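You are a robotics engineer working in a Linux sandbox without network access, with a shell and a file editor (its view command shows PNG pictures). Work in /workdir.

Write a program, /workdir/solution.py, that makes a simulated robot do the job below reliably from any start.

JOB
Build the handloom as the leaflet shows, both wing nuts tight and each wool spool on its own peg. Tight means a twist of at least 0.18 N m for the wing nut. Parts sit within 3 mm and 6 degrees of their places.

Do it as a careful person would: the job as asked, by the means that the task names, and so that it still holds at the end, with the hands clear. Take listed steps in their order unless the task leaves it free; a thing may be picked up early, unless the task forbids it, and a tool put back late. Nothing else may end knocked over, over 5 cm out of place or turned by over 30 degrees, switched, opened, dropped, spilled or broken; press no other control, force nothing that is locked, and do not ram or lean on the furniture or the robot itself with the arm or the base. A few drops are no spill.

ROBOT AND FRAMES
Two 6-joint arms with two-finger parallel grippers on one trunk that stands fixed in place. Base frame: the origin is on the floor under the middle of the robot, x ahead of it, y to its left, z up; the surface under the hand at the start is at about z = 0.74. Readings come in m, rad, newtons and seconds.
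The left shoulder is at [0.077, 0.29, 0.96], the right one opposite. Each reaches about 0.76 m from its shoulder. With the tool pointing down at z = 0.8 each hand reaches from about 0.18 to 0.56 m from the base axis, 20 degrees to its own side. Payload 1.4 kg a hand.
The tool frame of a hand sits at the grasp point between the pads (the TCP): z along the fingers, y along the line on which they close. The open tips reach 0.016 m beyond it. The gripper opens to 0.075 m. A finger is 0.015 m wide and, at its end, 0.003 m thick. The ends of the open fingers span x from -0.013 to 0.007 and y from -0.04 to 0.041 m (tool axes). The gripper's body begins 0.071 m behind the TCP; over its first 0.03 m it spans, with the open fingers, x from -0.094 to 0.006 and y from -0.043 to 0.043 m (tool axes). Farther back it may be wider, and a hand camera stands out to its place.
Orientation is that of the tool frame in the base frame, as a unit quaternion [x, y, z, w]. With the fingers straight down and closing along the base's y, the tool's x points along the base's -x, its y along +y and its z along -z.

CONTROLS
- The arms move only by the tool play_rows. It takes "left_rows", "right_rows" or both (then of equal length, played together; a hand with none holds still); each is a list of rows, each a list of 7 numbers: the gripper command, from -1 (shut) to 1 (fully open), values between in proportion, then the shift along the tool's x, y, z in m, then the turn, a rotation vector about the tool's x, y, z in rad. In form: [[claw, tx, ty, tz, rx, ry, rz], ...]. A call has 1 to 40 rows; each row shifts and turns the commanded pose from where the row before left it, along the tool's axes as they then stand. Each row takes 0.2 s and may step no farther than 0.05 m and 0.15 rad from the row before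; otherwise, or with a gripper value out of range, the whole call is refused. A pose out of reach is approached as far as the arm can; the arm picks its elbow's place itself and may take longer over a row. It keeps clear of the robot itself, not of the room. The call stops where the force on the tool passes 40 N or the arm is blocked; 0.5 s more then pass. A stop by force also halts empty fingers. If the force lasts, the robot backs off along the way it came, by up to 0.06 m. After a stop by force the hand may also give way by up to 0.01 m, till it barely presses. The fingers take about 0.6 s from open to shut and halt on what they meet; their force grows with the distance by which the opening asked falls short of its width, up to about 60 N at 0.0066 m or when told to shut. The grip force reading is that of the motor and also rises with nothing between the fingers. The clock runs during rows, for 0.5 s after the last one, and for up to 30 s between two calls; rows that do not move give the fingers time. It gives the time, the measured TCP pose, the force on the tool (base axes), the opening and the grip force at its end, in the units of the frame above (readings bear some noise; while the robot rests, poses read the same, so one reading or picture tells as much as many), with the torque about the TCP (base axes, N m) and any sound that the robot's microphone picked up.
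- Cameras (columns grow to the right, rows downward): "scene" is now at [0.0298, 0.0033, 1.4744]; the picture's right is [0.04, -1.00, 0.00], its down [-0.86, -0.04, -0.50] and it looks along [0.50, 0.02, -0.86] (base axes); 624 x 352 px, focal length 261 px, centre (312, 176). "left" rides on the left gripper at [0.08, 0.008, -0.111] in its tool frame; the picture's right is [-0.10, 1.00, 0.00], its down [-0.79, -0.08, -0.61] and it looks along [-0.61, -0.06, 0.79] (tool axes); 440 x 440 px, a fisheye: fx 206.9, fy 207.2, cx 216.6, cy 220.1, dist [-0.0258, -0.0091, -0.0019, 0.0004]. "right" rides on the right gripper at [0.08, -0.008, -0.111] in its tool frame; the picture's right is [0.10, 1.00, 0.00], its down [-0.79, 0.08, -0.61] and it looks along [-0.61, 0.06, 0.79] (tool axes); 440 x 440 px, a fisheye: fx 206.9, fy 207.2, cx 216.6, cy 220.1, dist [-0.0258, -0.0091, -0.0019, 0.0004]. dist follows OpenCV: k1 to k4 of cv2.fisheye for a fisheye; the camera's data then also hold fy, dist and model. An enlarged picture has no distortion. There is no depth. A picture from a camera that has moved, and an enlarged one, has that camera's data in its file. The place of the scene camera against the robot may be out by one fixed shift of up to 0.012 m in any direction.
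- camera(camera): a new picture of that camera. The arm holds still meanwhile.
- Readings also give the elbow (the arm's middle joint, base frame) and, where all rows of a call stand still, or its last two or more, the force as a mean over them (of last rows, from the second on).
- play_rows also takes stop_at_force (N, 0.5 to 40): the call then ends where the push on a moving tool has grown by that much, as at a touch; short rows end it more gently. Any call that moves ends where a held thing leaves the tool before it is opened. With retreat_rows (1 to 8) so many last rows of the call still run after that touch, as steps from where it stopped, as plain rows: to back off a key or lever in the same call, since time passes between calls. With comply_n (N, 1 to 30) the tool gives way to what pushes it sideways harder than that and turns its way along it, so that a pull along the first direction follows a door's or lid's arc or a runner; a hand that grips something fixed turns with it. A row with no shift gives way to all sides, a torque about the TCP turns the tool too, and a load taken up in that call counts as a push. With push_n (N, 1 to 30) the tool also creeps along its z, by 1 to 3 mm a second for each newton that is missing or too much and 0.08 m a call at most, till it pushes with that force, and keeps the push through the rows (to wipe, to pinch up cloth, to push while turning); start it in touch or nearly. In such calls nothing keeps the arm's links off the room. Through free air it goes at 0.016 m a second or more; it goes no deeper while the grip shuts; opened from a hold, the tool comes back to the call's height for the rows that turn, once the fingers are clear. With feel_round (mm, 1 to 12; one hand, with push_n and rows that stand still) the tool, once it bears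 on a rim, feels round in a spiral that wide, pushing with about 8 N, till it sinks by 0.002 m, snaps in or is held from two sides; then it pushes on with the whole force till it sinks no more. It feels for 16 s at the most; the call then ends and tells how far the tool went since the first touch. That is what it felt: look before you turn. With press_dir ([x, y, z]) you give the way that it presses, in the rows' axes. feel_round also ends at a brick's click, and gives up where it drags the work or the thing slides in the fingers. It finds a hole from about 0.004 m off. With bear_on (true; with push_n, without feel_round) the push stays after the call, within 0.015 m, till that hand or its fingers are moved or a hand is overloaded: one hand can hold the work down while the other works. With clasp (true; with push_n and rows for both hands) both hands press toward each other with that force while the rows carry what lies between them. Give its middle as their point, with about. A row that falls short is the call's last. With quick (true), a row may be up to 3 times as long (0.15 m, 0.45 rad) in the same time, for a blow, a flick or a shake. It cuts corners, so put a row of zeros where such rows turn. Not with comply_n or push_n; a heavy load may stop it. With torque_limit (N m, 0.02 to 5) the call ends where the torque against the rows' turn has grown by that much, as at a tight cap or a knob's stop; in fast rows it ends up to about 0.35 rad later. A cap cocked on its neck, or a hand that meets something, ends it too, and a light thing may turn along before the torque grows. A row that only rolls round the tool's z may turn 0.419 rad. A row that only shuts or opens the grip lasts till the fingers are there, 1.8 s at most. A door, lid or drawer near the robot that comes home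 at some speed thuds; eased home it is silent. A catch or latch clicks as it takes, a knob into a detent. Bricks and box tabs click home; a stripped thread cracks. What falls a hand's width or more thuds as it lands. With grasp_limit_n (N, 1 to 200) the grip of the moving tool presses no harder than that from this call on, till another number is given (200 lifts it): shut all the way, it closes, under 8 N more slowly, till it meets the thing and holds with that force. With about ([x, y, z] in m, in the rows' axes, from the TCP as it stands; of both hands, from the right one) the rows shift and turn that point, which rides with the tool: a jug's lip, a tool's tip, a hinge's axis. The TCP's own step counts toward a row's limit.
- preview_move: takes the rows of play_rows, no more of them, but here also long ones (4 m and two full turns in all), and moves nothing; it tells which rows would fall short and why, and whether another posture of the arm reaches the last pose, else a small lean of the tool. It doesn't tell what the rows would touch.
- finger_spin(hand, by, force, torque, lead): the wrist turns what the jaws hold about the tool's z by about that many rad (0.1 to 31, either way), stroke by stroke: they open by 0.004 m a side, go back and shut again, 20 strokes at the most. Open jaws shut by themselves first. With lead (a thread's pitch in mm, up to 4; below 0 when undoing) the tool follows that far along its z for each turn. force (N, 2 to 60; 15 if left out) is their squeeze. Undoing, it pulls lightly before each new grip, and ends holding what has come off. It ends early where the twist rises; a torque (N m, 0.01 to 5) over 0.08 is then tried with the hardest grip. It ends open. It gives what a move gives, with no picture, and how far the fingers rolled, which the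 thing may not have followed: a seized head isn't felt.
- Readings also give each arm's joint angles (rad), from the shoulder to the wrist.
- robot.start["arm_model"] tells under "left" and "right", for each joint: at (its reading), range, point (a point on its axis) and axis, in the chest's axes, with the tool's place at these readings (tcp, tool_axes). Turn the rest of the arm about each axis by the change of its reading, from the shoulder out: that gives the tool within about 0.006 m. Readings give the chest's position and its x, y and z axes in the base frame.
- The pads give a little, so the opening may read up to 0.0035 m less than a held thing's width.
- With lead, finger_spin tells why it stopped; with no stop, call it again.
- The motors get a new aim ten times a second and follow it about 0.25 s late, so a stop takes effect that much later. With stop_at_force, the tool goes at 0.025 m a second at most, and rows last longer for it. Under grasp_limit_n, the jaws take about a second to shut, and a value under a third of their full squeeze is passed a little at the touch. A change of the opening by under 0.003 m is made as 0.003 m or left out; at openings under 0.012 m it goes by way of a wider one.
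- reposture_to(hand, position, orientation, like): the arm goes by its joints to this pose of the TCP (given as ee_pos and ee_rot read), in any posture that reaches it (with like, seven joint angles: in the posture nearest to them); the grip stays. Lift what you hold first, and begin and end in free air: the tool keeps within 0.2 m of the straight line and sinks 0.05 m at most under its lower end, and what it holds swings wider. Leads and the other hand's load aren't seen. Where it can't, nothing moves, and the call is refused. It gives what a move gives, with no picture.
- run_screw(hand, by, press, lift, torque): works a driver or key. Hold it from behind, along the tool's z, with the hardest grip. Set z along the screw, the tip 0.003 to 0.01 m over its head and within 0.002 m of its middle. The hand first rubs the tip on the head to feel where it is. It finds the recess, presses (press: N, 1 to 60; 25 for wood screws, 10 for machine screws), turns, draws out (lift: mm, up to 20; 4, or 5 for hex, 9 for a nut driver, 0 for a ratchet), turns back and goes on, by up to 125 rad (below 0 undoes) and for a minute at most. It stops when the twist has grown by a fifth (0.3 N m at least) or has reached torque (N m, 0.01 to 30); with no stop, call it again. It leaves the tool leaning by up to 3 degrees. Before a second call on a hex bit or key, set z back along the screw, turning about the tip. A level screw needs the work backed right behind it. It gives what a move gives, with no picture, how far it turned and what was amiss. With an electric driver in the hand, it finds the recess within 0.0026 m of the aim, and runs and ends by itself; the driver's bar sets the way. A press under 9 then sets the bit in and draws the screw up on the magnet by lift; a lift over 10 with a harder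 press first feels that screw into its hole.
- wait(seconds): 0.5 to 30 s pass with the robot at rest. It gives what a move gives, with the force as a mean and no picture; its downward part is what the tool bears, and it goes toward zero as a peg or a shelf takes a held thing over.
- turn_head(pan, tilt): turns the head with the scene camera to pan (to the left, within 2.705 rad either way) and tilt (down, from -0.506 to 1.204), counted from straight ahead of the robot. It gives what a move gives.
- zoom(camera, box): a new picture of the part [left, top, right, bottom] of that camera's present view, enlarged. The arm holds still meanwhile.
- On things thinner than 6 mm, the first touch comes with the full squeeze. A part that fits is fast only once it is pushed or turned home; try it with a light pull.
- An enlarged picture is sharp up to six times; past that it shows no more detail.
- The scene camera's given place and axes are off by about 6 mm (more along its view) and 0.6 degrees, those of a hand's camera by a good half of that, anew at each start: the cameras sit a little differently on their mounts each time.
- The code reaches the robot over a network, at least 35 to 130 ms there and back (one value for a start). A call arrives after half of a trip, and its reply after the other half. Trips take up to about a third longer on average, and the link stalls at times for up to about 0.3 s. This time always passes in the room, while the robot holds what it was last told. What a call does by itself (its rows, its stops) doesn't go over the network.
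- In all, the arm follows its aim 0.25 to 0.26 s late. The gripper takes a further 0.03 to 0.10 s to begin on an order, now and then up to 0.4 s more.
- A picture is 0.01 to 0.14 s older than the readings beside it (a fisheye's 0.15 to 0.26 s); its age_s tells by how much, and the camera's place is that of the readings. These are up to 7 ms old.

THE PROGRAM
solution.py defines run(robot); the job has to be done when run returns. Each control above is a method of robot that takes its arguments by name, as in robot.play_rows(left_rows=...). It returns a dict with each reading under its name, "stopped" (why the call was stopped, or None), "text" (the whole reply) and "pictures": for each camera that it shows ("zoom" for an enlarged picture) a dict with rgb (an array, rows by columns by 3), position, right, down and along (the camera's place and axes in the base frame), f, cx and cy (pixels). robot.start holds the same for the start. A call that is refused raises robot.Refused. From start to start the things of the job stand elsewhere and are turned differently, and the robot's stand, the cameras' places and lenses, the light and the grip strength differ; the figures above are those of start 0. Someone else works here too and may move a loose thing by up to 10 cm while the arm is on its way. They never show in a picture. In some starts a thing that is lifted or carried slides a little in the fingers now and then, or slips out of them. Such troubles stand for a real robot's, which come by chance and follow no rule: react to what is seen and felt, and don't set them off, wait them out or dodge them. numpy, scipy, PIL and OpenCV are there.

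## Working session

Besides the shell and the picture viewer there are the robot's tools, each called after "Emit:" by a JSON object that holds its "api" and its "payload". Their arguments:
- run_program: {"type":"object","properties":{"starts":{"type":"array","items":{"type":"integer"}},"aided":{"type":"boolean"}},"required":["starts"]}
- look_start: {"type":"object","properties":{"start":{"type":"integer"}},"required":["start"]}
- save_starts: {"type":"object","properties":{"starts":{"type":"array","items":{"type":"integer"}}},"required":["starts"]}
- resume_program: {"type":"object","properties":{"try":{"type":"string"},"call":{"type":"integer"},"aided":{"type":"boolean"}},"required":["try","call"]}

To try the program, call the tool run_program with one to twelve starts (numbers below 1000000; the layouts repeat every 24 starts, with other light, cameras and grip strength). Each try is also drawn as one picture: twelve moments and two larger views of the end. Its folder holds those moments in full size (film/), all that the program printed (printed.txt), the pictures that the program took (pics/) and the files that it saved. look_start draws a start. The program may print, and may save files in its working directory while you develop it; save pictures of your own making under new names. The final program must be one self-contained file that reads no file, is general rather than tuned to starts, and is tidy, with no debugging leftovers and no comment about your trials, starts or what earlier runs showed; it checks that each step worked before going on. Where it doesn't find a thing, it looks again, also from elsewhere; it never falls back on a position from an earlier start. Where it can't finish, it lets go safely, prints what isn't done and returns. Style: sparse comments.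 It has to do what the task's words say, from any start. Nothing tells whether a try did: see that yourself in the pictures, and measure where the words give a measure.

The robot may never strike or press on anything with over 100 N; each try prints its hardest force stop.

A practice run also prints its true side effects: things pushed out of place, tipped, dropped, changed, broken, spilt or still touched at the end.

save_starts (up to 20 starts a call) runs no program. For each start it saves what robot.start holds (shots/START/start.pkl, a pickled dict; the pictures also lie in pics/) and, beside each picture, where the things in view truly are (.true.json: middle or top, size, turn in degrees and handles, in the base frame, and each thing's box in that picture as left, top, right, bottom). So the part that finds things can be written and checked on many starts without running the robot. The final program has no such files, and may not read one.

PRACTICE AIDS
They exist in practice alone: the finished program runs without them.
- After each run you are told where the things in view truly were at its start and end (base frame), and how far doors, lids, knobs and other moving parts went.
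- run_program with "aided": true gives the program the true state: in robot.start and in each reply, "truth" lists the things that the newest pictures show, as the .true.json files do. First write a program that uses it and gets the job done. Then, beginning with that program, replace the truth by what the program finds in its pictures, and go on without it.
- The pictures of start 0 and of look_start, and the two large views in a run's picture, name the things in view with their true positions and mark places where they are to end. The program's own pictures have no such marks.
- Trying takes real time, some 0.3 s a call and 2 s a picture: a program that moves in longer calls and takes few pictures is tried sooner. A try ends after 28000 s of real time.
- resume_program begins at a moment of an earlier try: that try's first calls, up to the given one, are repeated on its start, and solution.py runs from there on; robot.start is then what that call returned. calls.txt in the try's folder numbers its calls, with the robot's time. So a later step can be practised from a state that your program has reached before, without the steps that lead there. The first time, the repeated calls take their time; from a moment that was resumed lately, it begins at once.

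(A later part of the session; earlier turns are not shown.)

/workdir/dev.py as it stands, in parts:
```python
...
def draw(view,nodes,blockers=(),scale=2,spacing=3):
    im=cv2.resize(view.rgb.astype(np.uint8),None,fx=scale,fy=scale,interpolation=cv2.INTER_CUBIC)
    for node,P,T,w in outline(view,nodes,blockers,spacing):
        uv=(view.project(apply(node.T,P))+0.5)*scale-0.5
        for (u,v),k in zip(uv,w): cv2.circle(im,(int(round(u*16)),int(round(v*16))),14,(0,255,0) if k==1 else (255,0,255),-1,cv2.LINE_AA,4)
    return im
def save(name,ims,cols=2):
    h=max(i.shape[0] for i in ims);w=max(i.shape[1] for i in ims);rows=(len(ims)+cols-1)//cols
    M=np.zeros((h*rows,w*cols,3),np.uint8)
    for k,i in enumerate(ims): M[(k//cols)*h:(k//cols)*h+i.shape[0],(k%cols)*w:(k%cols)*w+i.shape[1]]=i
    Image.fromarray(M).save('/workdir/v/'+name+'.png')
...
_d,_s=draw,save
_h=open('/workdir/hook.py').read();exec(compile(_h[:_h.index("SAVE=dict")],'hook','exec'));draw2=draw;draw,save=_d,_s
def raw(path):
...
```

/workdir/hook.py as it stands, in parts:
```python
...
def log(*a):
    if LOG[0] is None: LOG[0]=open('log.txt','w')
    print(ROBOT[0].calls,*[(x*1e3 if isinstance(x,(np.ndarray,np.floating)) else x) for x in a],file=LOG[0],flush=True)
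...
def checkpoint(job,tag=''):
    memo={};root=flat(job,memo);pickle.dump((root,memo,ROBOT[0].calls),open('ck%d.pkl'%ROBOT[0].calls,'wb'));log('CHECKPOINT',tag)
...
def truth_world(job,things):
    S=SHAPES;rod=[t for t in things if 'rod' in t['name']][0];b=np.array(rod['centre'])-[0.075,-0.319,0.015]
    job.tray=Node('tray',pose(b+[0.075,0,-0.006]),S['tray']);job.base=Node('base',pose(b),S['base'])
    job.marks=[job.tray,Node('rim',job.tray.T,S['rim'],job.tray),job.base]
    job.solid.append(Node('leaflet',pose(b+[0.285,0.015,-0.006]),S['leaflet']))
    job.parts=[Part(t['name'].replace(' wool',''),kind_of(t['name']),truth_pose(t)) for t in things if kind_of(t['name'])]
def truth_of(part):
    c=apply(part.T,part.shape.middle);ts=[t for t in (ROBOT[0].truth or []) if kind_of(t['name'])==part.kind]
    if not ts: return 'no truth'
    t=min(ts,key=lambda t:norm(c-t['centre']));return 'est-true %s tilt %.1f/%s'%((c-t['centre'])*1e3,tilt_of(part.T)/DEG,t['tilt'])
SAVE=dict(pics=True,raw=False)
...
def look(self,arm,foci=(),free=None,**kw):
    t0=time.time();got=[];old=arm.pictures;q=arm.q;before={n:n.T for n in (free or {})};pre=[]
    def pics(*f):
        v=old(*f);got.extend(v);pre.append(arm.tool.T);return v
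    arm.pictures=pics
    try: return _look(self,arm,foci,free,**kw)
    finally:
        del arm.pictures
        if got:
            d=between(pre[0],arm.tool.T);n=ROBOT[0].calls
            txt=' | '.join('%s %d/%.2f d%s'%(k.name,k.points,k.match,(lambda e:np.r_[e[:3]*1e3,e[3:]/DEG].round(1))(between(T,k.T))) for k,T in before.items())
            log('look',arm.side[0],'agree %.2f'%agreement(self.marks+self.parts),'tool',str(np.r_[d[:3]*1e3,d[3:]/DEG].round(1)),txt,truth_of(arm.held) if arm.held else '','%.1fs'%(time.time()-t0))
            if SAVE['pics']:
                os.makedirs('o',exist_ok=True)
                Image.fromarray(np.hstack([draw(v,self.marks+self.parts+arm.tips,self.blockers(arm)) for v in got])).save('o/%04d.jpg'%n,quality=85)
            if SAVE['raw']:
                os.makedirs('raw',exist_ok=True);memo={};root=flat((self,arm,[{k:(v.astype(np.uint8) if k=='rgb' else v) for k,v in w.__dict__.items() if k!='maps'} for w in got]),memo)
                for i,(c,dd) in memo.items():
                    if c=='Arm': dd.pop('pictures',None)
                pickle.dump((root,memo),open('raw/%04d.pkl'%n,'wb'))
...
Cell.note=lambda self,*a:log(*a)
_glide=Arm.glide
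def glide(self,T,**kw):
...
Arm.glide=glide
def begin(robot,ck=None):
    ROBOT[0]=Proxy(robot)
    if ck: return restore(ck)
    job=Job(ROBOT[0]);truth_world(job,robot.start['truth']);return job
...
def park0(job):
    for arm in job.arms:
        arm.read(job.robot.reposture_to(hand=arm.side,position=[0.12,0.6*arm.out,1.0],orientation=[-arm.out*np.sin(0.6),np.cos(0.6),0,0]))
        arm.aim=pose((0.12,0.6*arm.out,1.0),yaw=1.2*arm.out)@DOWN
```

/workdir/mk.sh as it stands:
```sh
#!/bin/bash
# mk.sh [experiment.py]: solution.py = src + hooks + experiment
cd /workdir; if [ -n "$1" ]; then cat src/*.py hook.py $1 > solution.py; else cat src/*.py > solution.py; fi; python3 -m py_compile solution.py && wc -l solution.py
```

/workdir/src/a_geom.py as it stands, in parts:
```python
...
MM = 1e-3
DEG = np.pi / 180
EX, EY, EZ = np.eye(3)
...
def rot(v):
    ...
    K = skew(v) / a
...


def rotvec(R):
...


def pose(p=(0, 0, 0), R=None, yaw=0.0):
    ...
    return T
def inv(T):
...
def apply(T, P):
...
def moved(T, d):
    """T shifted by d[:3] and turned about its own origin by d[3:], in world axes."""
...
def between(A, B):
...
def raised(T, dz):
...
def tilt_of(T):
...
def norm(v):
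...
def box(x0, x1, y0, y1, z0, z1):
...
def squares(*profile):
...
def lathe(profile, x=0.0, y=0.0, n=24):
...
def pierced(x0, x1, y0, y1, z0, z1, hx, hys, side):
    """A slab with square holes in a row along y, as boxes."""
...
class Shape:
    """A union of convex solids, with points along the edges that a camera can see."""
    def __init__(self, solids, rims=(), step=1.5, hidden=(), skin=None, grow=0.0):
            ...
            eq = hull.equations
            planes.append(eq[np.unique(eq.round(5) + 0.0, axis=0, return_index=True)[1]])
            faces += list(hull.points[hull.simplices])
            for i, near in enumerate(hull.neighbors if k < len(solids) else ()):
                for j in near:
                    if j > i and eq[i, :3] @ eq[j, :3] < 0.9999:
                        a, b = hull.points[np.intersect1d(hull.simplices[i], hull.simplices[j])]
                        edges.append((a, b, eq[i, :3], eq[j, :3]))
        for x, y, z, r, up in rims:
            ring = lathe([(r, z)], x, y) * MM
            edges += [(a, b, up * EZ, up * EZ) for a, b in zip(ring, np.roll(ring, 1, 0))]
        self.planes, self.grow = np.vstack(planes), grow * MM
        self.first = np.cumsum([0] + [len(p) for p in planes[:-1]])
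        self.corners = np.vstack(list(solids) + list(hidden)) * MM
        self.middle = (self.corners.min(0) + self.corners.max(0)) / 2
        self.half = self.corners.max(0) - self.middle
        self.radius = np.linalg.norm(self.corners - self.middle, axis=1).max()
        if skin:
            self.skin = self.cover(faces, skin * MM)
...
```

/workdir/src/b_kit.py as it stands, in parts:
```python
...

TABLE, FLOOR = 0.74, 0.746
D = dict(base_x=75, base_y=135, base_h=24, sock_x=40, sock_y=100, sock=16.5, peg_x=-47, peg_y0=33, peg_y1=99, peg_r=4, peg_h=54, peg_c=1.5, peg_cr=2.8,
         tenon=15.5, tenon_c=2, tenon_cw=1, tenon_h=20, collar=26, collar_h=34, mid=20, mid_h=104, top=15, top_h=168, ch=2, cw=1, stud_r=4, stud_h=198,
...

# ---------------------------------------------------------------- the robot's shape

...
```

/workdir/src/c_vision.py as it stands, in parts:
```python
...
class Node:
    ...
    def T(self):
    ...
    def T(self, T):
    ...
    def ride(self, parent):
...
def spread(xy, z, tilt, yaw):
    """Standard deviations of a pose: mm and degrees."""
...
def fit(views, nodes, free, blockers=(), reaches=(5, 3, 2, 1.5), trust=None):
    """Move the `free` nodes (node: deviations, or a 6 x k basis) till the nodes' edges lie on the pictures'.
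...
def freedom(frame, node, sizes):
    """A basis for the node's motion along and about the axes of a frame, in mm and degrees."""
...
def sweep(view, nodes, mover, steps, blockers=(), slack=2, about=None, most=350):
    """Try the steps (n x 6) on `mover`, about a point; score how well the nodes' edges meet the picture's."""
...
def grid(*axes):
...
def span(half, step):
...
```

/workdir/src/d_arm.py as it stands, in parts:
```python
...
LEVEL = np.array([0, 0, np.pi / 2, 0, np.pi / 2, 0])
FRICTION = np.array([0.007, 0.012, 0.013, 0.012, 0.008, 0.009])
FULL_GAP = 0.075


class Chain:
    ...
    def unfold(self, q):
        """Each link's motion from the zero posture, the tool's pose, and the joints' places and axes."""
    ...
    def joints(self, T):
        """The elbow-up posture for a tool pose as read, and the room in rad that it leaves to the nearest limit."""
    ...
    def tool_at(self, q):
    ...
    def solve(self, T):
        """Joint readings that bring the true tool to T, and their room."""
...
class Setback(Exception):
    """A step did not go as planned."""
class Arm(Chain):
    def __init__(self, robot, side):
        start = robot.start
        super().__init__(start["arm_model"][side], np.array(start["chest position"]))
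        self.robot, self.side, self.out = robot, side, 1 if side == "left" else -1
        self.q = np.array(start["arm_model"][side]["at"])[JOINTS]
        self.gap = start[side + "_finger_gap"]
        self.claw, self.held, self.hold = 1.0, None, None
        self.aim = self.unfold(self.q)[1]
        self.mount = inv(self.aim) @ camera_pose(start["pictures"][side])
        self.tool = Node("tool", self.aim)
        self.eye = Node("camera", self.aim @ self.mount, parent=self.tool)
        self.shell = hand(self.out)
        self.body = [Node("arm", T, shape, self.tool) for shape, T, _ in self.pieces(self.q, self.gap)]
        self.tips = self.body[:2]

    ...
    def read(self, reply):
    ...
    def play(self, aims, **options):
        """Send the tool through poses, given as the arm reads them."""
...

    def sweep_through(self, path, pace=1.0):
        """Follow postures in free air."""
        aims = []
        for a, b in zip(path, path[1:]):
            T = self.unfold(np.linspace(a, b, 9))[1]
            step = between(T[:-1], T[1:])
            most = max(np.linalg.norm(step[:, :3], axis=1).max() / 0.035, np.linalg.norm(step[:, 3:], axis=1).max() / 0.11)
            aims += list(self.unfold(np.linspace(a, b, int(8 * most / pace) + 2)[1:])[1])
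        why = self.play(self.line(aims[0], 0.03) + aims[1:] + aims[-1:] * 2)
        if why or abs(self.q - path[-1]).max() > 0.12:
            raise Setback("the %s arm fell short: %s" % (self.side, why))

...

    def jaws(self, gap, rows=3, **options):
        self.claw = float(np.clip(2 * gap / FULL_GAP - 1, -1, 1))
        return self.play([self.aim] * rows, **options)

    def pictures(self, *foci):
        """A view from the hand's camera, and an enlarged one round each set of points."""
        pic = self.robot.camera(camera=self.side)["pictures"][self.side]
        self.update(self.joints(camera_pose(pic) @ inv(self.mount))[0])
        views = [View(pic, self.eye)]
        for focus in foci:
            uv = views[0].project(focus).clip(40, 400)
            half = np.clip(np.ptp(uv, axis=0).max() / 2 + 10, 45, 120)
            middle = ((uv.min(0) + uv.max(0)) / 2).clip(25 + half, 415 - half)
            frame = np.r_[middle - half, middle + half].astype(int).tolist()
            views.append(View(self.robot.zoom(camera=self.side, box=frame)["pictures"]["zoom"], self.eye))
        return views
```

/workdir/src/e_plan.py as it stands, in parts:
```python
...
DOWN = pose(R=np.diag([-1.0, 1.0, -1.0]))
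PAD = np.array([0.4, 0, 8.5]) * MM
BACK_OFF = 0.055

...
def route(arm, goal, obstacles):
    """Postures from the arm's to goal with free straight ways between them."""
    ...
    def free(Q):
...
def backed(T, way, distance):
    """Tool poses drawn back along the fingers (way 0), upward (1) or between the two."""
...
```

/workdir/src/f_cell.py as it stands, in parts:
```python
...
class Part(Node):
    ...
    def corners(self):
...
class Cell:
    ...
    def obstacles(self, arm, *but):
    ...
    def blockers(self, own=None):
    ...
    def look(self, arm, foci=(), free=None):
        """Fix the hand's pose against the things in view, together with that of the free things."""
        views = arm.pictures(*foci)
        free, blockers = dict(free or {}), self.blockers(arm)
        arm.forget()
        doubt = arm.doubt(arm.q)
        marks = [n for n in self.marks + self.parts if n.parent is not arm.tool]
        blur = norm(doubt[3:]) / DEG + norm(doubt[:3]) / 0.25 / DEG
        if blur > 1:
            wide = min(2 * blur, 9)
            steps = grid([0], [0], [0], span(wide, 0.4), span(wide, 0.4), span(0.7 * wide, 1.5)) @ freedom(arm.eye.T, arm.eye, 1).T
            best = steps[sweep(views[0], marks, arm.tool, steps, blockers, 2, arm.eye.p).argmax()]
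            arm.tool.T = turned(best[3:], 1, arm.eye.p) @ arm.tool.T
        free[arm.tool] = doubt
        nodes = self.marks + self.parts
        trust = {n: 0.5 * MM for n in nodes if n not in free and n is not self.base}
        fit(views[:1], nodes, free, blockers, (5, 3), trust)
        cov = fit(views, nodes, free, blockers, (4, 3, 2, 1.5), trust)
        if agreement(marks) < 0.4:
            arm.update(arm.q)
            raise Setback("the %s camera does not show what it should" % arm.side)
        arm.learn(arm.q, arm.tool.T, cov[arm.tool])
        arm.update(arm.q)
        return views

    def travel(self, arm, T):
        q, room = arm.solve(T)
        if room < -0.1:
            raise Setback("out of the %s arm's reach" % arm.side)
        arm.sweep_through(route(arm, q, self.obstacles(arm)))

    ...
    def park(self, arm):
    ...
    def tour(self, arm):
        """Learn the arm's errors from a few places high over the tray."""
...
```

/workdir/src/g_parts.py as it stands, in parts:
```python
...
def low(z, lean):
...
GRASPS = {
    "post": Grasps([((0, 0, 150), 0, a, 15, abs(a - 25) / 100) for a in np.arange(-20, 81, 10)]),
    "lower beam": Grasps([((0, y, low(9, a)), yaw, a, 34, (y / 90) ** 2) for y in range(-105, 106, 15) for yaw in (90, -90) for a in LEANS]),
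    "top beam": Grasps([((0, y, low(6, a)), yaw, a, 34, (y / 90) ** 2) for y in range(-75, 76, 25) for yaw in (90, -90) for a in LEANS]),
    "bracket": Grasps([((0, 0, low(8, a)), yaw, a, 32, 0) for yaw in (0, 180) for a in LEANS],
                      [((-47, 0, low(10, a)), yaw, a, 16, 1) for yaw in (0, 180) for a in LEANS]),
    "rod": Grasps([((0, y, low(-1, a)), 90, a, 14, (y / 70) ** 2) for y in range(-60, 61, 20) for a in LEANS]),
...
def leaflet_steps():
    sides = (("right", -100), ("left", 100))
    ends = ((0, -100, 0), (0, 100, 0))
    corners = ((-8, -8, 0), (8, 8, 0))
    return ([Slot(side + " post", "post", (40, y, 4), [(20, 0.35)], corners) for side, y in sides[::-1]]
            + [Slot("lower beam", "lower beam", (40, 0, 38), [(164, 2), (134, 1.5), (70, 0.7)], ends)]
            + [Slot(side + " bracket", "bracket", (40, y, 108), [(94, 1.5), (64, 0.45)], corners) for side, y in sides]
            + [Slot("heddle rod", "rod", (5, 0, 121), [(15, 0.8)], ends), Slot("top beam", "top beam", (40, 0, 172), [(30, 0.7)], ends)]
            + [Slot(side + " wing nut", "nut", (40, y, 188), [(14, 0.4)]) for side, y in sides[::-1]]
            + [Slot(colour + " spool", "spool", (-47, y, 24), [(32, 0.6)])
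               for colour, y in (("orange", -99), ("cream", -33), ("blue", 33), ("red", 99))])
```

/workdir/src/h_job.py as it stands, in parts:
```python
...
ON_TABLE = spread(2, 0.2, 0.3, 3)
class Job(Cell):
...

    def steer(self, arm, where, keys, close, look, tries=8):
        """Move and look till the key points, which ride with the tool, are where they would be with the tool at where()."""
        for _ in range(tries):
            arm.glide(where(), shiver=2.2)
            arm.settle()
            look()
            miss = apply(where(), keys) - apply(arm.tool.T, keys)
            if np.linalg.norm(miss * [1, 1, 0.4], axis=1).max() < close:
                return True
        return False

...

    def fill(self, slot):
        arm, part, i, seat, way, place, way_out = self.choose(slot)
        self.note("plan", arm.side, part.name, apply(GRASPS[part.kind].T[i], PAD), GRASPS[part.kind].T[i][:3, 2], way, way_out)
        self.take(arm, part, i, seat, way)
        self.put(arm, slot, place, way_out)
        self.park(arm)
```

View /workdir/v/a.png

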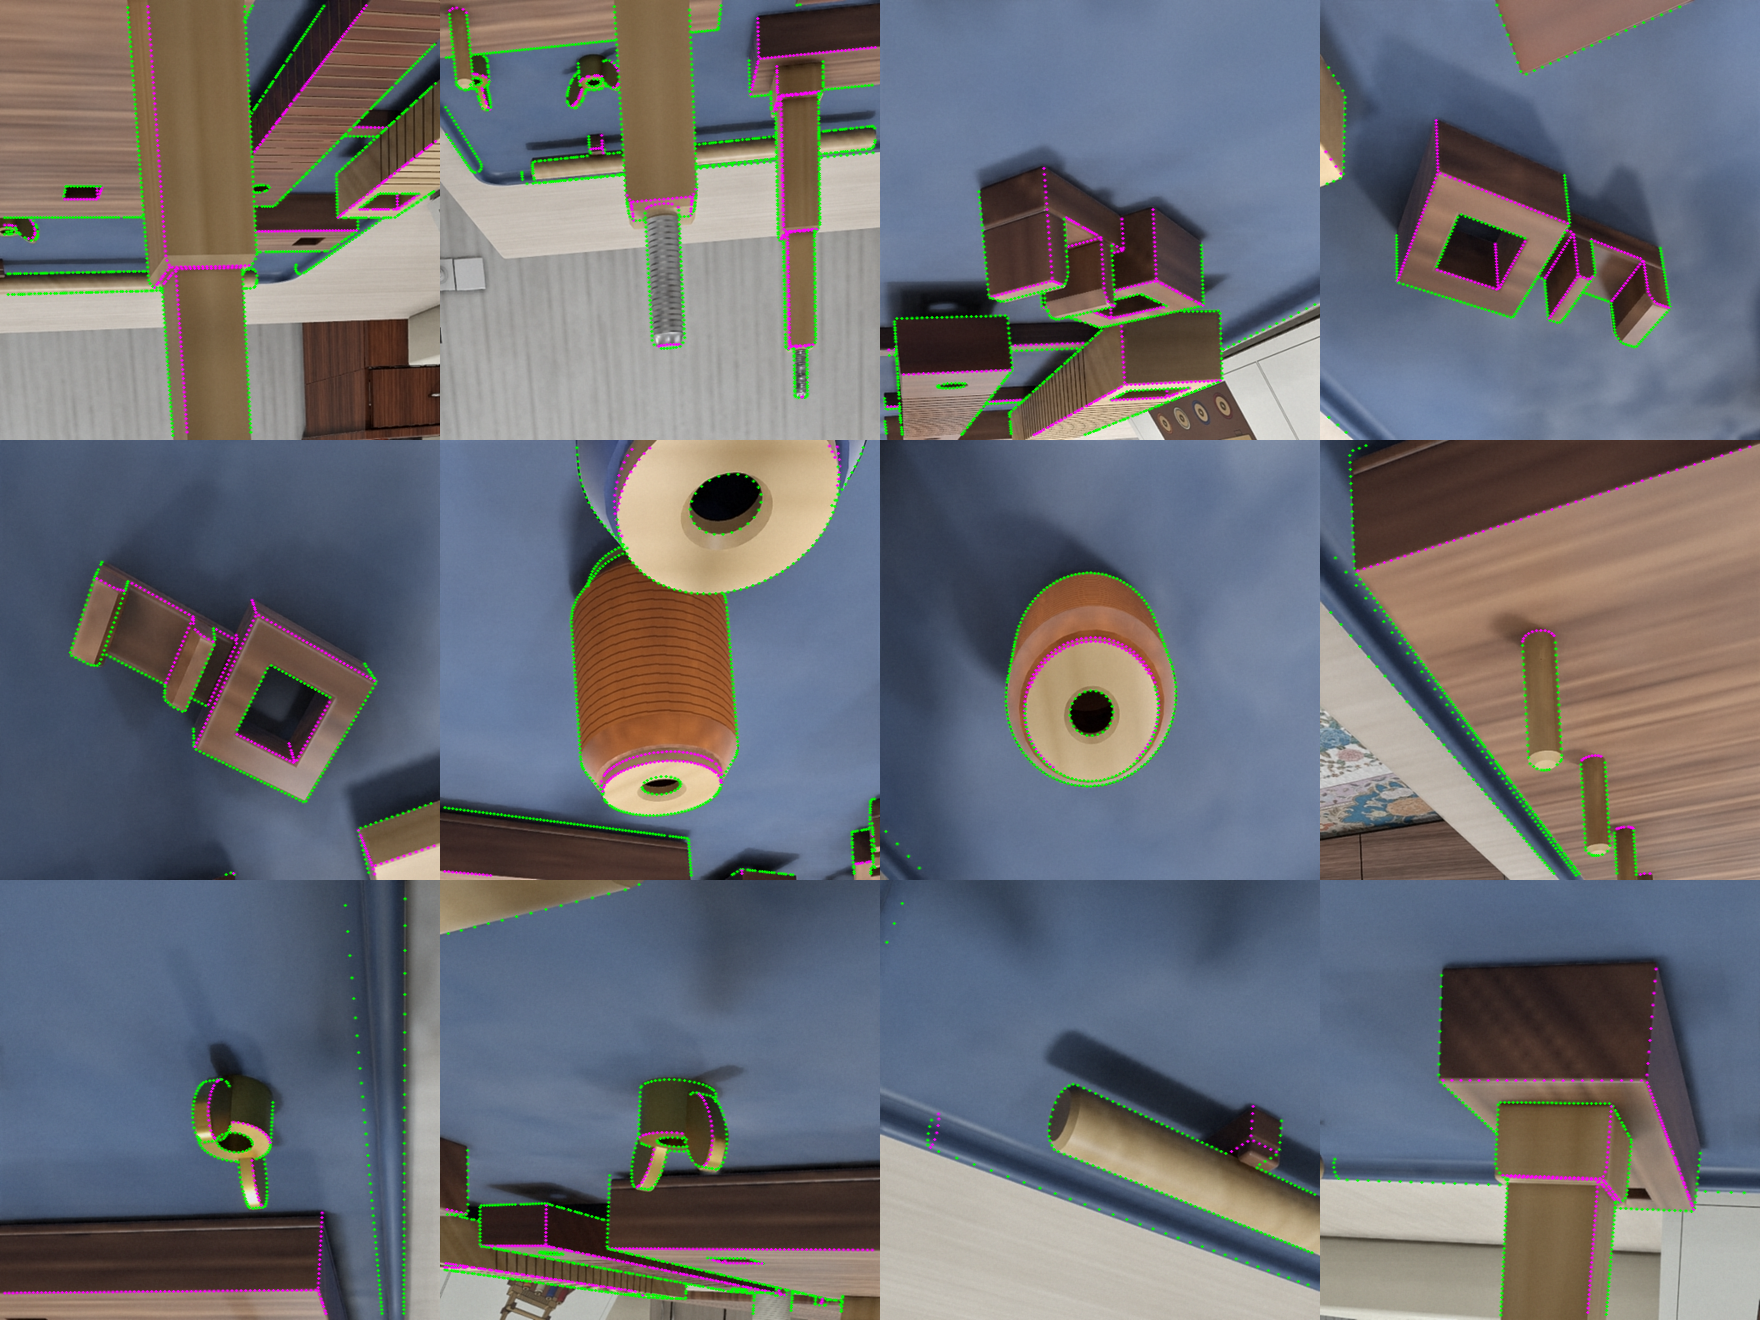

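```bash
cd /workdir; cp src/b_kit.py old/b_kit_param.py; python3 - <<'EOF'
p='/workdir/src/b_kit.py';s=open(p).read()
i=s.index("D = dict(");j=s.index("# ---------------------------------------------------------------- the robot's shape")
s=s[:i]+'''POSTS, PEGS = (-100, 100), (-99, -33, 33, 99)


def kit_shapes():
    def section(side, z0, z1):
        return squares((side, z0), (side, z1 - 1.5), (side - 2.1, z1))

    def prong(back, face):
        return np.vstack([box(back, face, -8, 8, 7.4, 18.1), box(back, face + 1.6 * np.sign(back - face), -8, 8, 7.4, 20.7)])

    def bar(half):
        return lathe([(4.7, -half), (4.7, half)], n=16)

    a = np.arange(16) * np.pi / 8
    oval = np.c_[9 * np.cos(a), 5.25 * np.sin(a)] @ rot(EZ * 54 * DEG)[:2, :2].T + [13.2, 10.7]
    wing = np.vstack([np.c_[oval[:, 0], np.full(16, y), oval[:, 1]] for y in (-1.8, 1.8)])
    slope = rot(EY * 30 * DEG)
    return {
        "base": Shape(pierced(-75, 75, -135, 135, 0, 25.7, 40, POSTS, 16.8)
                      + [lathe([(3.9, 25.7), (3.9, 54.5), (2.6, 55.8)], -46.1, y) for y in PEGS]),
        "post": Shape([squares((13.8, 0), (15.8, 1.5), (15.8, 19.6)), section(25.7, 19.6, 33.7), section(21, 33.7, 104),
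                       section(15.7, 104, 168), lathe([(3.9, 168), (3.9, 196.8), (3, 198)])], step=1, skin=4),
        "lower beam": Shape(pierced(-17, 17, -125, 125, 0, 21.7, 0, POSTS, 22.6), skin=6),
        "top beam": Shape([box(-17, 17, -125, 125, 0, 15.8)], [(0, y, 15.8, 5.1) for y in POSTS], skin=6),
        "bracket": Shape(pierced(-15.9, 15.9, -15.9, 15.9, 0, 15.6, 0, (0,), 16.8)
                         + [box(-50, -15.9, -8, 8, 0, 7.4), prong(-22.2, -27.3), prong(-50, -43.3)], step=1, skin=4),
        "rod": Shape([lathe([(6, -125), (7, -124), (7, 124), (6, 125)])[:, [1, 2, 0]]], skin=5),
        "spool": Shape([lathe([(14.3, 1.9), (18.6, 8), (18.6, 42), (14.3, 48.1)], n=32), lathe([(14, 0), (14, 50)], n=32)],
                       [(0, 0, 48.9, 4.6)], step=1, skin=5),
        "nut": Shape([lathe([(8.6, 0), (8.6, 10.7)]), wing, wing * [-1, 1, 1]], [(0, 0, 10.7, 4.3)], step=1, skin=3),
        "tray": Shape([box(25.2, 144.9, -222, -178.1, 6, 26.4)] + [box(28, 139.6, y - 4.8, y + 4.8, 6, 13.5) for y in (-75, 75)]
                      + [box(x - 4.7, x + 4.7, -333, -307, 6, 15.3) for x in (-75.5, 75.5)], step=2),
        "rim": Shape([bar(335)[:, [0, 2, 1]] + [x, 0, 9.1] for x in (-170.8, 170.8)]
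                     + [bar(140)[:, [2, 0, 1]] + [0, y, 9.1] for y in (-366, 366)], step=5,
                     hidden=[box(-172, 172, -367, 367, 0, 6)]
                     + [box(x - 12, x + 12, y - 12, y + 12, 0, 13) for x in (-160, 160) for y in (-355, 355)]),
        "leaflet": Shape([box(0, 2, -211, 211, 3, 303) @ slope.T, box(-0.6, 0, -163, -38.5, 14, 82.5) @ slope.T], step=3,
                         hidden=[np.vstack([box(20, 195, -205, 205, 0, 1), box(150, 151, -205, 205, 240, 241)])]),
    }


SHAPES = kit_shapes()


'''+s[j:]
s=s.replace("TABLE, FLOOR = 0.74, 0.746\nPOSTS","TABLE, FLOOR = 0.74, 0.746\nPOSTS")
open(p,'w').write(s)
p='/workdir/src/a_geom.py';s=open(p).read()
s=s.replace("for x, y, z, r, up in rims:","for x, y, z, r in rims:").replace("(a, b, up * EZ, up * EZ)","(a, b, EZ, EZ)")
open(p,'w').write(s)
p='/workdir/src/g_parts.py';s=open(p).read()
s=s.replace('(40, y, 4), [(20, 0.35)]','(40, y, 6), [(20, 0.6)]').replace('(40, 0, 38), [(164, 2), (134, 1.5), (70, 0.7)]','(40, 0, 40), [(164, 2), (134, 1.5), (70, 0.8)]')
s=s.replace('(40, y, 108), [(94, 1.5), (64, 0.45)]','(40, y, 110), [(94, 1.5), (64, 0.7)]').replace('(5, 0, 121), [(15, 0.8)]','(4.7, 0, 124.5), [(13, 0.9)]').replace('(40, 0, 172), [(30, 0.7)]','(40, 0, 174), [(30, 0.8)]')
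s=s.replace('(40, y, 188)','(40, y, 190)').replace('(-47, y, 24), [(32, 0.6)]','(-46.1, y, 26), [(30, 0.9)]').replace("a, 15, abs","a, 15.7, abs").replace("35.4","37").replace("(-47, 0, low(10, a))","(-46.5, 0, low(10, a))")
open(p,'w').write(s)
p='/workdir/hook.py';s=open(p).read()
s=s.replace("[0.075,-0.319,0.015]","[0.075,-0.3195,0.015]")
open(p,'w').write(s)
EOF
cat > /tmp/h.py <<'EOF'
from dev import *
ims=[]
for n in (67,120,144,147,201,282):
    job,arm,views=raw('runs/015_start0/raw/%04d.pkl'%n);part=arm.held;bl=job.blockers(arm);nodes=job.marks+job.parts
    fit(views,[n for n in nodes if n is not part],{arm.tool:spread(2,2,.5,.5)},bl,(8,5,3,2),{n:0.5*MM for n in nodes if n is not job.base})
    part.local=arm.hold
    g=grid(span(3,1),[0],span(3,1),[0],span(7,0.35),[0]);B=freedom(arm.tool.T@pose(PAD),part,1);steps=g@B.T
    t0=time.time();sc=sum(sweep(v,[part],part,steps,bl,s) for v,s in zip(views,(1,3)))
    o=np.argsort(-sc);print(n,'%.1fs'%(time.time()-t0),[(g[i][[0,2,4]].round(1).tolist(),sc[i].round(3)) for i in o[:3]], 'zero',sc[len(g)//2].round(3))
    part.T=moved(part.T,steps[o[0]])
    fit(views,nodes,{arm.tool:spread(1,1,.3,.3),part:freedom(arm.tool.T@pose(PAD),part,[1,.5,1,.7,1.5,.7])},bl,(4,3,2,1.5))
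    print('   match %.2f tilt %.1f'%(part.match,tilt_of(part.T)/DEG),'tip',(part.p-job.base.p)*1e3,'centre',apply(part.T,[0,0,0.099])*1e3,'in hand',between(arm.hold,part.local)*1e3)
    ims.append(draw(views[1],nodes,bl,1.3))
save('a',ims,3)
EOF
./py /tmp/h.py
```

```text
67 0.2s [([1.0, -2.0, -0.4], np.float64(1.371)), ([-1.0, 0.0, 0.7], np.float64(1.37)), ([0.0, -1.0, 0.0], np.float64(1.369))] zero 1.353
   match 0.82 tilt 0.4 tip [40.15 99.49 27.54] centre [370.91 109.89 872.62] in hand [ 0.31  0.34 -2.62  2.58  2.11  6.6 ]
120 0.2s [([1.0, 0.0, -1.8], np.float64(1.217)), ([2.0, -1.0, -2.1], np.float64(1.214)), ([2.0, -2.0, -2.1], np.float64(1.209))] zero 1.083
   match 0.82 tilt 2.0 tip [ 45.43 -99.53  49.04] centre [374.74 -92.92 894.2 ] in hand [ -3.13   0.11   0.43   0.42 -28.82   1.5 ]
144 0.2s [([2.0, -2.0, -2.1], np.float64(1.218)), ([2.0, -1.0, -2.1], np.float64(1.212)), ([3.0, -3.0, -2.4], np.float64(1.211))] zero 1.152
   match 0.82 tilt 2.1 tip [ 40.7  -97.44  26.87] centre [371.03 -91.06 872.18] in hand [ -3.23   0.02  -0.13   1.48 -35.5    3.74]
147 0.2s [([2.0, -1.0, -2.1], np.float64(1.224)), ([2.0, -2.0, -2.1], np.float64(1.224)), ([1.0, -1.0, -1.8], np.float64(1.223))] zero 1.123
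   match 0.82 tilt 2.8 tip [ 40.26 -95.41  25.47] centre [370.36 -90.36 870.75] in hand [ -3.35  -0.09   1.28   1.98 -37.88   3.57]
201 0.2s [([2.0, -2.0, -2.1], np.float64(1.197)), ([2.0, -1.0, -2.1], np.float64(1.196)), ([1.0, 0.0, -1.8], np.float64(1.195))] zero 1.127
   match 0.81 tilt 2.6 tip [ 40.51 -97.45  26.95] centre [370.99 -91.89 872.56] in hand [ -3.2   -0.14  -0.59   2.25 -35.52   3.57]
282 0.2s [([2.0, -2.0, -2.1], np.float64(1.198)), ([1.0, 0.0, -1.8], np.float64(1.194)), ([1.0, -1.0, -1.8], np.float64(1.194))] zero 1.093
   match 0.81 tilt 2.8 tip [ 40.98 -95.82  26.78] centre [371.88 -90.42 872.71] in hand [ -3.18  -0.13  -0.71   1.93 -34.63   2.93]
```

```bash
cd /workdir; python3 - <<'EOF'
p='/workdir/src/d_arm.py';s=open(p).read()
s=s.replace("FRICTION = np.array([0.007, 0.012, 0.013, 0.012, 0.008, 0.009])","FRICTION = np.array([0.005, 0.011, 0.007, 0.008, 0.0055, 0.006])")
s=s.replace("        self.aim = self.unfold(self.q)[1]\n        self.mount","        self.aim, self.lag = self.unfold(self.q)[1], np.outer([-1, 1], FRICTION)\n        self.mount")
i=s.index("    def sweep_through(");j=s.index("    def jaws(")
s=s[:i]+'''    def follow(self, path, **options):
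        """Take the joints through postures, each one's aim running ahead by the lag that its friction causes."""
        last, lead, aims = self.q, self.joints(self.aim)[0] - self.q, []
        for before, q in zip([self.q] + list(path), path):
            going = abs(q - last) > 0.0015
            ahead = np.where(going, np.where(q > last, self.lag[1], self.lag[0]), lead)
            if abs(ahead - lead).max() > 0.004:
                aims.append(before + ahead)
            last, lead = np.where(going, q, last), ahead
            aims.append(q + lead)
        why = self.play(list(self.unfold(np.array(aims + aims[-1:] * 2))[1]), **options)
        if why or abs(self.q - path[-1]).max() > 0.15:
            raise Setback("the %s arm fell short: %s" % (self.side, why))

    def steps(self, a, b, step):
        """Postures from a to b that move the tool by no more than a step each."""
        T = self.unfold(np.linspace(a, b, 9))[1]
        d = between(T[:-1], T[1:])
        most = max(np.linalg.norm(d[:, :3], axis=1).max() / step, np.linalg.norm(d[:, 3:], axis=1).max() / min(8 * step, 0.1))
        return list(np.linspace(a, b, int(8 * most) + 2)[1:])

    def line(self, A, B, step):
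        """Postures that take the true tool straight from A to B."""
        d = between(A, B)
        n = int(max(norm(d[:3]) / step, norm(d[3:]) / min(8 * step, 0.1))) + 1
        Q, room = self.solve(moved(A, np.linspace(0, d, n + 1)[1:]))
        if room.min() < -0.12:
            raise Setback("out of the %s arm's reach" % self.side)
        return list(Q)

    def glide(self, *poses, step=0.008, **options):
        poses = [self.tool.T, *poses]
        self.follow([q for A, B in zip(poses, poses[1:]) for q in self.line(A, B, step)], **options)

    def approach(self, T, back, beyond=None):
        """Come to T from `back` away with a run-up in every joint, which makes the stop repeatable; perhaps go on."""
        start = pose(back) @ T
        Q = np.array([self.solve(start)[0]] + self.line(start, T, 0.0012))
        way = np.where(Q[-1] - Q[0] < -0.003, -1, 1)
        spare = 0.007 * np.clip(np.linspace(1, -0.6, len(Q)), 0, 1)[:, None]
        Q = Q[-1] - way * np.maximum(way * (Q[-1] - Q), spare)
        path = self.line(self.tool.T, start, 0.008)[:-1] + [Q[0]] * 2 + list(Q[1:])
        self.follow(path + (self.line(T, beyond, 0.0012) if beyond is not None else []))
        if beyond is None:
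            miss = 0.8 * (Q[-1] - self.q).clip(-0.02, 0.02)
            self.lag += np.where(np.outer([-1, 1], way) > 0, miss, 0.5 * miss)

'''+s[j:]
open(p,'w').write(s)

p='/workdir/src/f_cell.py';s=open(p).read()
s=s.replace("        arm.sweep_through(route(arm, q, self.obstacles(arm)))","""        way = route(arm, q, self.obstacles(arm))
        arm.lag = (arm.lag + np.outer([-1, 1], FRICTION)) / 2
        arm.follow([q for a, b in zip(way, way[1:]) for q in arm.steps(a, b, 0.03)])""")
s=s.replace('''        fit(views[:1], nodes, free, blockers, (5, 3), trust)
''','''        fit(views[:1], marks, {n: free[n] for n in free if n is not arm.held}, blockers, (5, 3), trust)
        if arm.held:
            free[arm.held] = self.regrip(arm, views, blockers)
''')
s=s.replace('''    def travel(self, arm, T):''','''    def regrip(self, arm, views, blockers):
        """Find how the held part has slid or swung between the pads; gives its remaining freedom."""
        part, pads = arm.held, arm.tool.T @ pose(PAD)
        arm.flatten()
        lever = np.linalg.norm(part.corners() - pads[:3, 3], axis=1).max()
        tries = grid(span(3, 1), [0], span(3, 1), [0], span(7, min(0.05 / lever, 1.4)), [0])
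        steps = tries @ freedom(pads, part, 1).T
        score = np.mean([sweep(v, [part], part, steps, blockers, 1 if v.dist is not None else 3) for v in views], 0)
        part.T = moved(part.T, steps[(score - 0.004 * np.linalg.norm(tries, axis=1)).argmax()])
        return freedom(pads, part, [0.8, 0.5, 0.8, 0.7, 1.5, 0.7])

    def travel(self, arm, T):''')
open(p,'w').write(s)
p='/workdir/src/d_arm.py';s=open(p).read()
s=s.replace("self.claw, self.held, self.hold = 1.0, None, None","self.claw, self.held, self.grasp = 1.0, None, None")
s=s.replace('''    def pictures(self''','''    def flatten(self):
        """The pads keep the held part centred and square; it can only slide and swing in their plane."""
        slid = pose(-PAD) @ self.held.local @ self.grasp @ pose(PAD)
        slid = pose(slid[:3, 3] * [1, 0, 1], rot(rotvec(slid[:3, :3]) * EY))
        self.held.local = pose(PAD) @ slid @ pose(-PAD) @ inv(self.grasp)

    def pictures(self''')
s=s.replace("FULL_GAP = 0.075\n","FULL_GAP = 0.075\nPAD = np.array([0.4, 0, 8.5]) * MM\n")
open(p,'w').write(s)
p='/workdir/src/e_plan.py';s=open(p).read()
s=s.replace("PAD = np.array([0.4, 0, 8.5]) * MM\n","")
open(p,'w').write(s)

p='/workdir/src/h_job.py';s=open(p).read()
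i=s.index("    def steer(");j=s.index("    def fill(")
s=s[:i]+'''    def steer(self, arm, where, back, keys, close, look):
        """Approach and look till the key points, which ride with the tool, are where they would be with it at where()."""
        for _ in range(5):
            arm.approach(where(), back)
            look()
            miss = apply(where(), keys()) - apply(arm.tool.T, keys())
            self.note("  steer", miss[np.linalg.norm(miss, axis=1).argmax()])
            if np.linalg.norm(miss * [1, 1, 0.6], axis=1).max() < close:
                break

    def take(self, arm, part, i, seat, way):
        grasps = GRASPS[part.kind]
        part.T, grasp, width = seat, grasps.T[i], grasps.width[i]
        at = lambda distance: backed(part.T @ grasp, way, distance)
        look = lambda: self.look(arm, [apply(part.T @ grasp, [[-0.02, -0.03, 0], [0.02, 0.03, 0.02]])], {part: ON_TABLE})
        arm.jaws(width + 0.012)
        self.travel(arm, at(BACK_OFF))
        look()
        back = (at(0.01) - at(0))[:3, 3]
        self.steer(arm, lambda: at(0.022), back, lambda: [PAD], 2 * MM, look)
        self.steer(arm, lambda: at(0), back, lambda: [PAD], 1.1 * MM, look)
        arm.jaws(0, grasp_limit_n=25 if part.kind == "spool" else 200, rows=6)
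        if abs(arm.gap - width + 1.5 * MM) > 3.5 * MM:
            raise Setback("the %s is not in the fingers" % part.name)
        part.ride(arm.tool)
        arm.held, arm.grasp = part, grasp
        arm.flatten()
        arm.glide(raised(arm.tool.T, 0.04), step=0.004)
        self.look(arm, [part.corners()])

    def put(self, arm, slot, seat, way):
        part = arm.held
        seat = inv(self.base.T) @ seat
        at = lambda dz: raised(self.base.T @ seat, dz) @ inv(part.local)
        keys = lambda: apply(part.local, slot.keys)

        def look():
            spots = apply(part.T, slot.keys)
            spots = spots if np.ptp(spots, axis=0).max() > 0.1 else spots.mean(0)[None]
            self.look(arm, [p + box(-15, 15, -15, 15, -15, 20) * MM for p in spots], {self.base: spread(0.5, 0.05, 0.05, 0.3)})

        self.travel(arm, at(slot.gates[0, 0] + 0.02))
        look()
        for height, close in slot.gates:
            for attempt in range(6):
                self.steer(arm, lambda: at(height + 0.004), 0.008 * EZ, keys, close, look)
                arm.approach(at(height + 0.004), 0.008 * EZ, at(height - 0.006))
                look()
                above = (apply(part.T, slot.keys) - apply(self.base.T @ seat, slot.keys))[:, 2].max()
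                self.note("gate", height, above)
                if above < height - 0.003:
                    break
            else:
                raise Setback("the %s does not go on" % part.name)
        arm.glide(at(-0.003), step=0.003)
        look()
        self.note("down", (part.p - apply(self.base.T, slot.place)))
        self.release(arm, way)
        part.T = self.base.T @ seat
        part.ride(self.base)
        part.slot, slot.part = slot, part
        self.look(arm, [part.corners()], {self.base: spread(1, 0.05, 0.05, 0.5), part: spread(1, 1, 1, 2)})

    def release(self, arm, way):
        part, arm.held = arm.held, None
        part.ride(None)
        arm.jaws(arm.gap + 0.014, rows=4)
        arm.glide(backed(arm.tool.T, way, BACK_OFF), step=0.006)

'''+s[j:]
open(p,'w').write(s)

p='/workdir/hook.py';s=open(p).read()
i=s.index("_glide=Arm.glide");j=s.index("def begin(")
s=s[:i]+'''_follow=Arm.follow
def follow(self,path,**kw):
    try: return _follow(self,path,**kw)
    finally:
        d=between(self.tool_at(path[-1]),self.tool.T);r=self.reply
        log('  move',self.side[0],len(path),'miss',str(np.r_[d[:3]*1e3,d[3:]/DEG].round(1)),'F',r.get(self.side+'_mean force',r[self.side+'_force']),'gap %.1f'%(self.gap*1e3))
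Arm.follow=follow
'''+s[j:]
s=s.replace("before={n:n.T for n in (free or {})};pre=[]","before={n:n.T for n in (free or {})};pre=[];h0=arm.held and arm.held.local")
s=s.replace("truth_of(arm.held) if arm.held else ''","('held %d/%.2f d%s '%(arm.held.points,arm.held.match,(lambda e:np.r_[e[:3]*1e3,e[3:]/DEG].round(1))(between(h0,arm.held.local)))+truth_of(arm.held)) if arm.held else ''")
s=s.replace("((c-t['centre'])*1e3,","(((c-t['centre'])*1e3).round(1),")
open(p,'w').write(s)
EOF
cat > x/e1.py <<'EOF'
@guarded
def run(robot):
    job=begin(robot);SAVE['raw']=True;park0(job)
    for arm in job.arms:
        job.tour(arm);job.park(arm)
    checkpoint(job,'toured')
    for slot in job.slots[:7]:
        job.fill(slot);checkpoint(job,slot.name)
EOF
./mk.sh x/e1.py
```

```text
1250 solution.py
```

Emit:
{"api": "run_program", "payload": {"starts": [0], "aided": true}}

```text
start 0: the program ran to its end; ended at 501 s after 321 calls; force stops 0; side effects: none; picture: runs/021_start0/film.png
truly, at the start (base frame, m): loom post middle [0.454, -0.19, 0.846], turned -90.0 degrees; forked bracket middle [0.488, 0.186, 0.756], turned -136.0 degrees; loom post middle [0.526, -0.19, 0.846], turned -90.0 degrees; forked bracket middle [0.446, 0.342, 0.756], turned 96.0 degrees; thick lower beam middle [0.528, 0.01, 0.765], turned -90.0 degrees; heddle rod middle [0.405, -0.309, 0.761], turned 0.0 degrees; dark top beam middle [0.458, 0.01, 0.762], turned -90.0 degrees; red wool spool middle [0.417, 0.285, 0.771], turned -95.0 degrees; blue wool spool middle [0.287, 0.35, 0.771], turned 112.0 degrees; cream wool spool middle [0.527, 0.345, 0.771], turned -80.0 degrees; orange wool spool middle [0.316, 0.278, 0.771], turned 155.0 degrees; wing nut middle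 [0.269, -0.184, 0.756], turned 97.0 degrees; wing nut middle [0.337, -0.199, 0.756], turned -147.0 degrees; loom base middle [0.33, 0.01, 0.774], turned -90.0 degrees; blue tray middle [0.405, 0.01, 0.753], turned -90.0 degrees; loom leaflet middle [0.71, 0.019, 0.873], turned -91.0 degrees
truly, at the end (base frame, m): loom post middle [0.37, -0.09, 0.851], turned 0.0 degrees; forked bracket middle [0.353, -0.09, 0.867], turned -90.0 degrees; loom post middle [0.37, 0.11, 0.851], turned 0.0 degrees; forked bracket middle [0.446, 0.342, 0.756], turned 96.0 degrees; thick lower beam middle [0.37, 0.01, 0.799], turned -90.0 degrees; heddle rod middle [0.405, -0.309, 0.761], turned 0.0 degrees; dark top beam middle [0.458, 0.01, 0.762], turned -90.0 degrees; red wool spool middle [0.417, 0.285, 0.771], turned -95.0 degrees; blue wool spool middle [0.287, 0.35, 0.771], turned 112.0 degrees; cream wool spool middle [0.527, 0.345, 0.771], turned -80.0 degrees; orange wool spool middle [0.316, 0.278, 0.771], turned 155.0 degrees; wing nut middle [0.269, -0.184, 0.756], turned 97.0 degrees; wing nut middle [0.337, -0.199, 0.756], turned -147.0 degrees
EXC Setback('no way to bring the left bracket')
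```

```bash
cd /workdir; grep -vE " look |  move " runs/021_start0/log.txt | cut -c1-150 | head -120
```

```text
28 CHECKPOINT toured
28 plan right loom post [  0.   0. 150.] [ 500.      0.   -866.03] 0 0
35   steer [ 1.84 -0.66  0.18]
38   steer [-0.2   1.97  2.97]
41   steer [-0.17 -0.64 -2.25]
44   steer [ 0.43 -0.62 -0.46]
54   steer [1.05 2.58 1.06]
57   steer [1.25 1.98 5.12]
60   steer [1.95 1.5  3.2 ]
63   steer [0.22 2.21 2.09]
66   steer [0.3  0.37 2.21]
69 gate 20.0 17.178097572098096
72   steer [-1.04  0.47 -1.88]
75   steer [-0.8   1.64 -4.53]
78   steer [ 0.48 -0.01 -1.42]
81   steer [ 0.47 -1.54 -2.68]
84   steer [0.87 2.   3.2 ]
87 gate 20.0 12.48625560248573
90 down [-0.08 -0.51 -0.08]
95 CHECKPOINT left post
95 plan right loom post [  0.   0. 150.] [ 342.02    0.   -939.69] 0 0
102   steer [-0.1   0.54 -0.14]
105   steer [-1.21 -0.21  0.79]
108   steer [ 0.52 -0.01  0.26]
118   steer [2.34 1.82 0.27]
121   steer [ 1.34 -0.78  0.46]
124   steer [-1.1   1.03  1.26]
127   steer [1.51 1.82 0.52]
130   steer [ 1.77 -1.    0.83]
133 gate 20.0 15.371618218914307
136 down [ 0.42 -1.6   3.25]
141 CHECKPOINT right post
141 plan right thick lower beam [   0.   -105.     11.26] [   0.    819.15 -573.58] 0 0
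148   steer [ 0.36  0.73 -2.74]
151   steer [-0.88 -0.66 -0.72]
154   steer [2.3  1.59 4.51]
157   steer [-0.91 -0.64 -1.22]
160   steer [ 0.17 -0.73  1.24]
172   steer [-1.13  4.12 10.53]
176   steer [-3.16  1.77  2.72]
180   steer [-0.41  1.54  3.64]
184   steer [-1.37  0.01  0.04]
188 gate 164.0 161.24730058276714
192   steer [-0.46  1.21 -2.6 ]
196   steer [-0.89  0.13 -0.84]
200 gate 164.0 160.10936107148433
204   steer [ 2.82 -0.49 -1.16]
208   steer [1.17 1.07 0.67]
212   steer [-1.48  0.34 -1.18]
216   steer [1.07 1.05 1.55]
220   steer [-1.39  0.37  0.83]
224 gate 134.0 129.55417179427366
228   steer [ 1.25 -0.3   2.42]
232   steer [-0.22  0.5   1.22]
236   steer [-1.33  0.98  0.46]
240   steer [-0.67  1.79  2.04]
244   steer [1.47 0.39 0.58]
248 gate 70.0 65.80372232735132
252 down [0.83 1.59 2.06]
257 CHECKPOINT lower beam
257 plan left forked bracket [-46.5    0.    12.18] [ 537.3     0.   -843.39] 0 0
264   steer [ 3.16 -2.5   0.72]
267   steer [ 1.5   0.1  -1.14]
270   steer [ 2.67  2.17 -0.72]
273   steer [0.77 0.27 1.23]
276   steer [ 0.67 -1.08  0.11]
279   steer [ 0.17  0.05 -1.61]
289   steer [-2.99  0.85  3.84]
292   steer [-0.83  0.26 -0.55]
295 gate 94.0 86.02655666795344
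298   steer [-0.64  0.36 -0.14]
301   steer [-1.92  0.27 -1.83]
304   steer [0.42 1.69 2.11]
307   steer [1.24 0.39 0.68]
310   steer [-2.6   0.17  0.41]
313 gate 64.0 58.19208095820727
316 down [-0.41 -0.41  1.08]
321 CHECKPOINT right bracket
321 Traceback (most recent call last):
  File "solution.py", line 1235, in run
    try: f(robot)
         ~^^^^^^^
  File "solution.py", line 1250, in run
    job.fill(slot);checkpoint(job,slot.name)
    ~~~~~~~~^^^^^^
  File "solution.py", line 1117, in fill
    arm, part, i, seat, way, place, way_out = self.choose(slot)
                                              ~~~~~~~~~~~^^^^^^
  File "solution.py", line 1044, in choose
    raise Setback("no way to bring the %s" % slot.name)
<run_path>.Setback: no way to bring the left bracket
```

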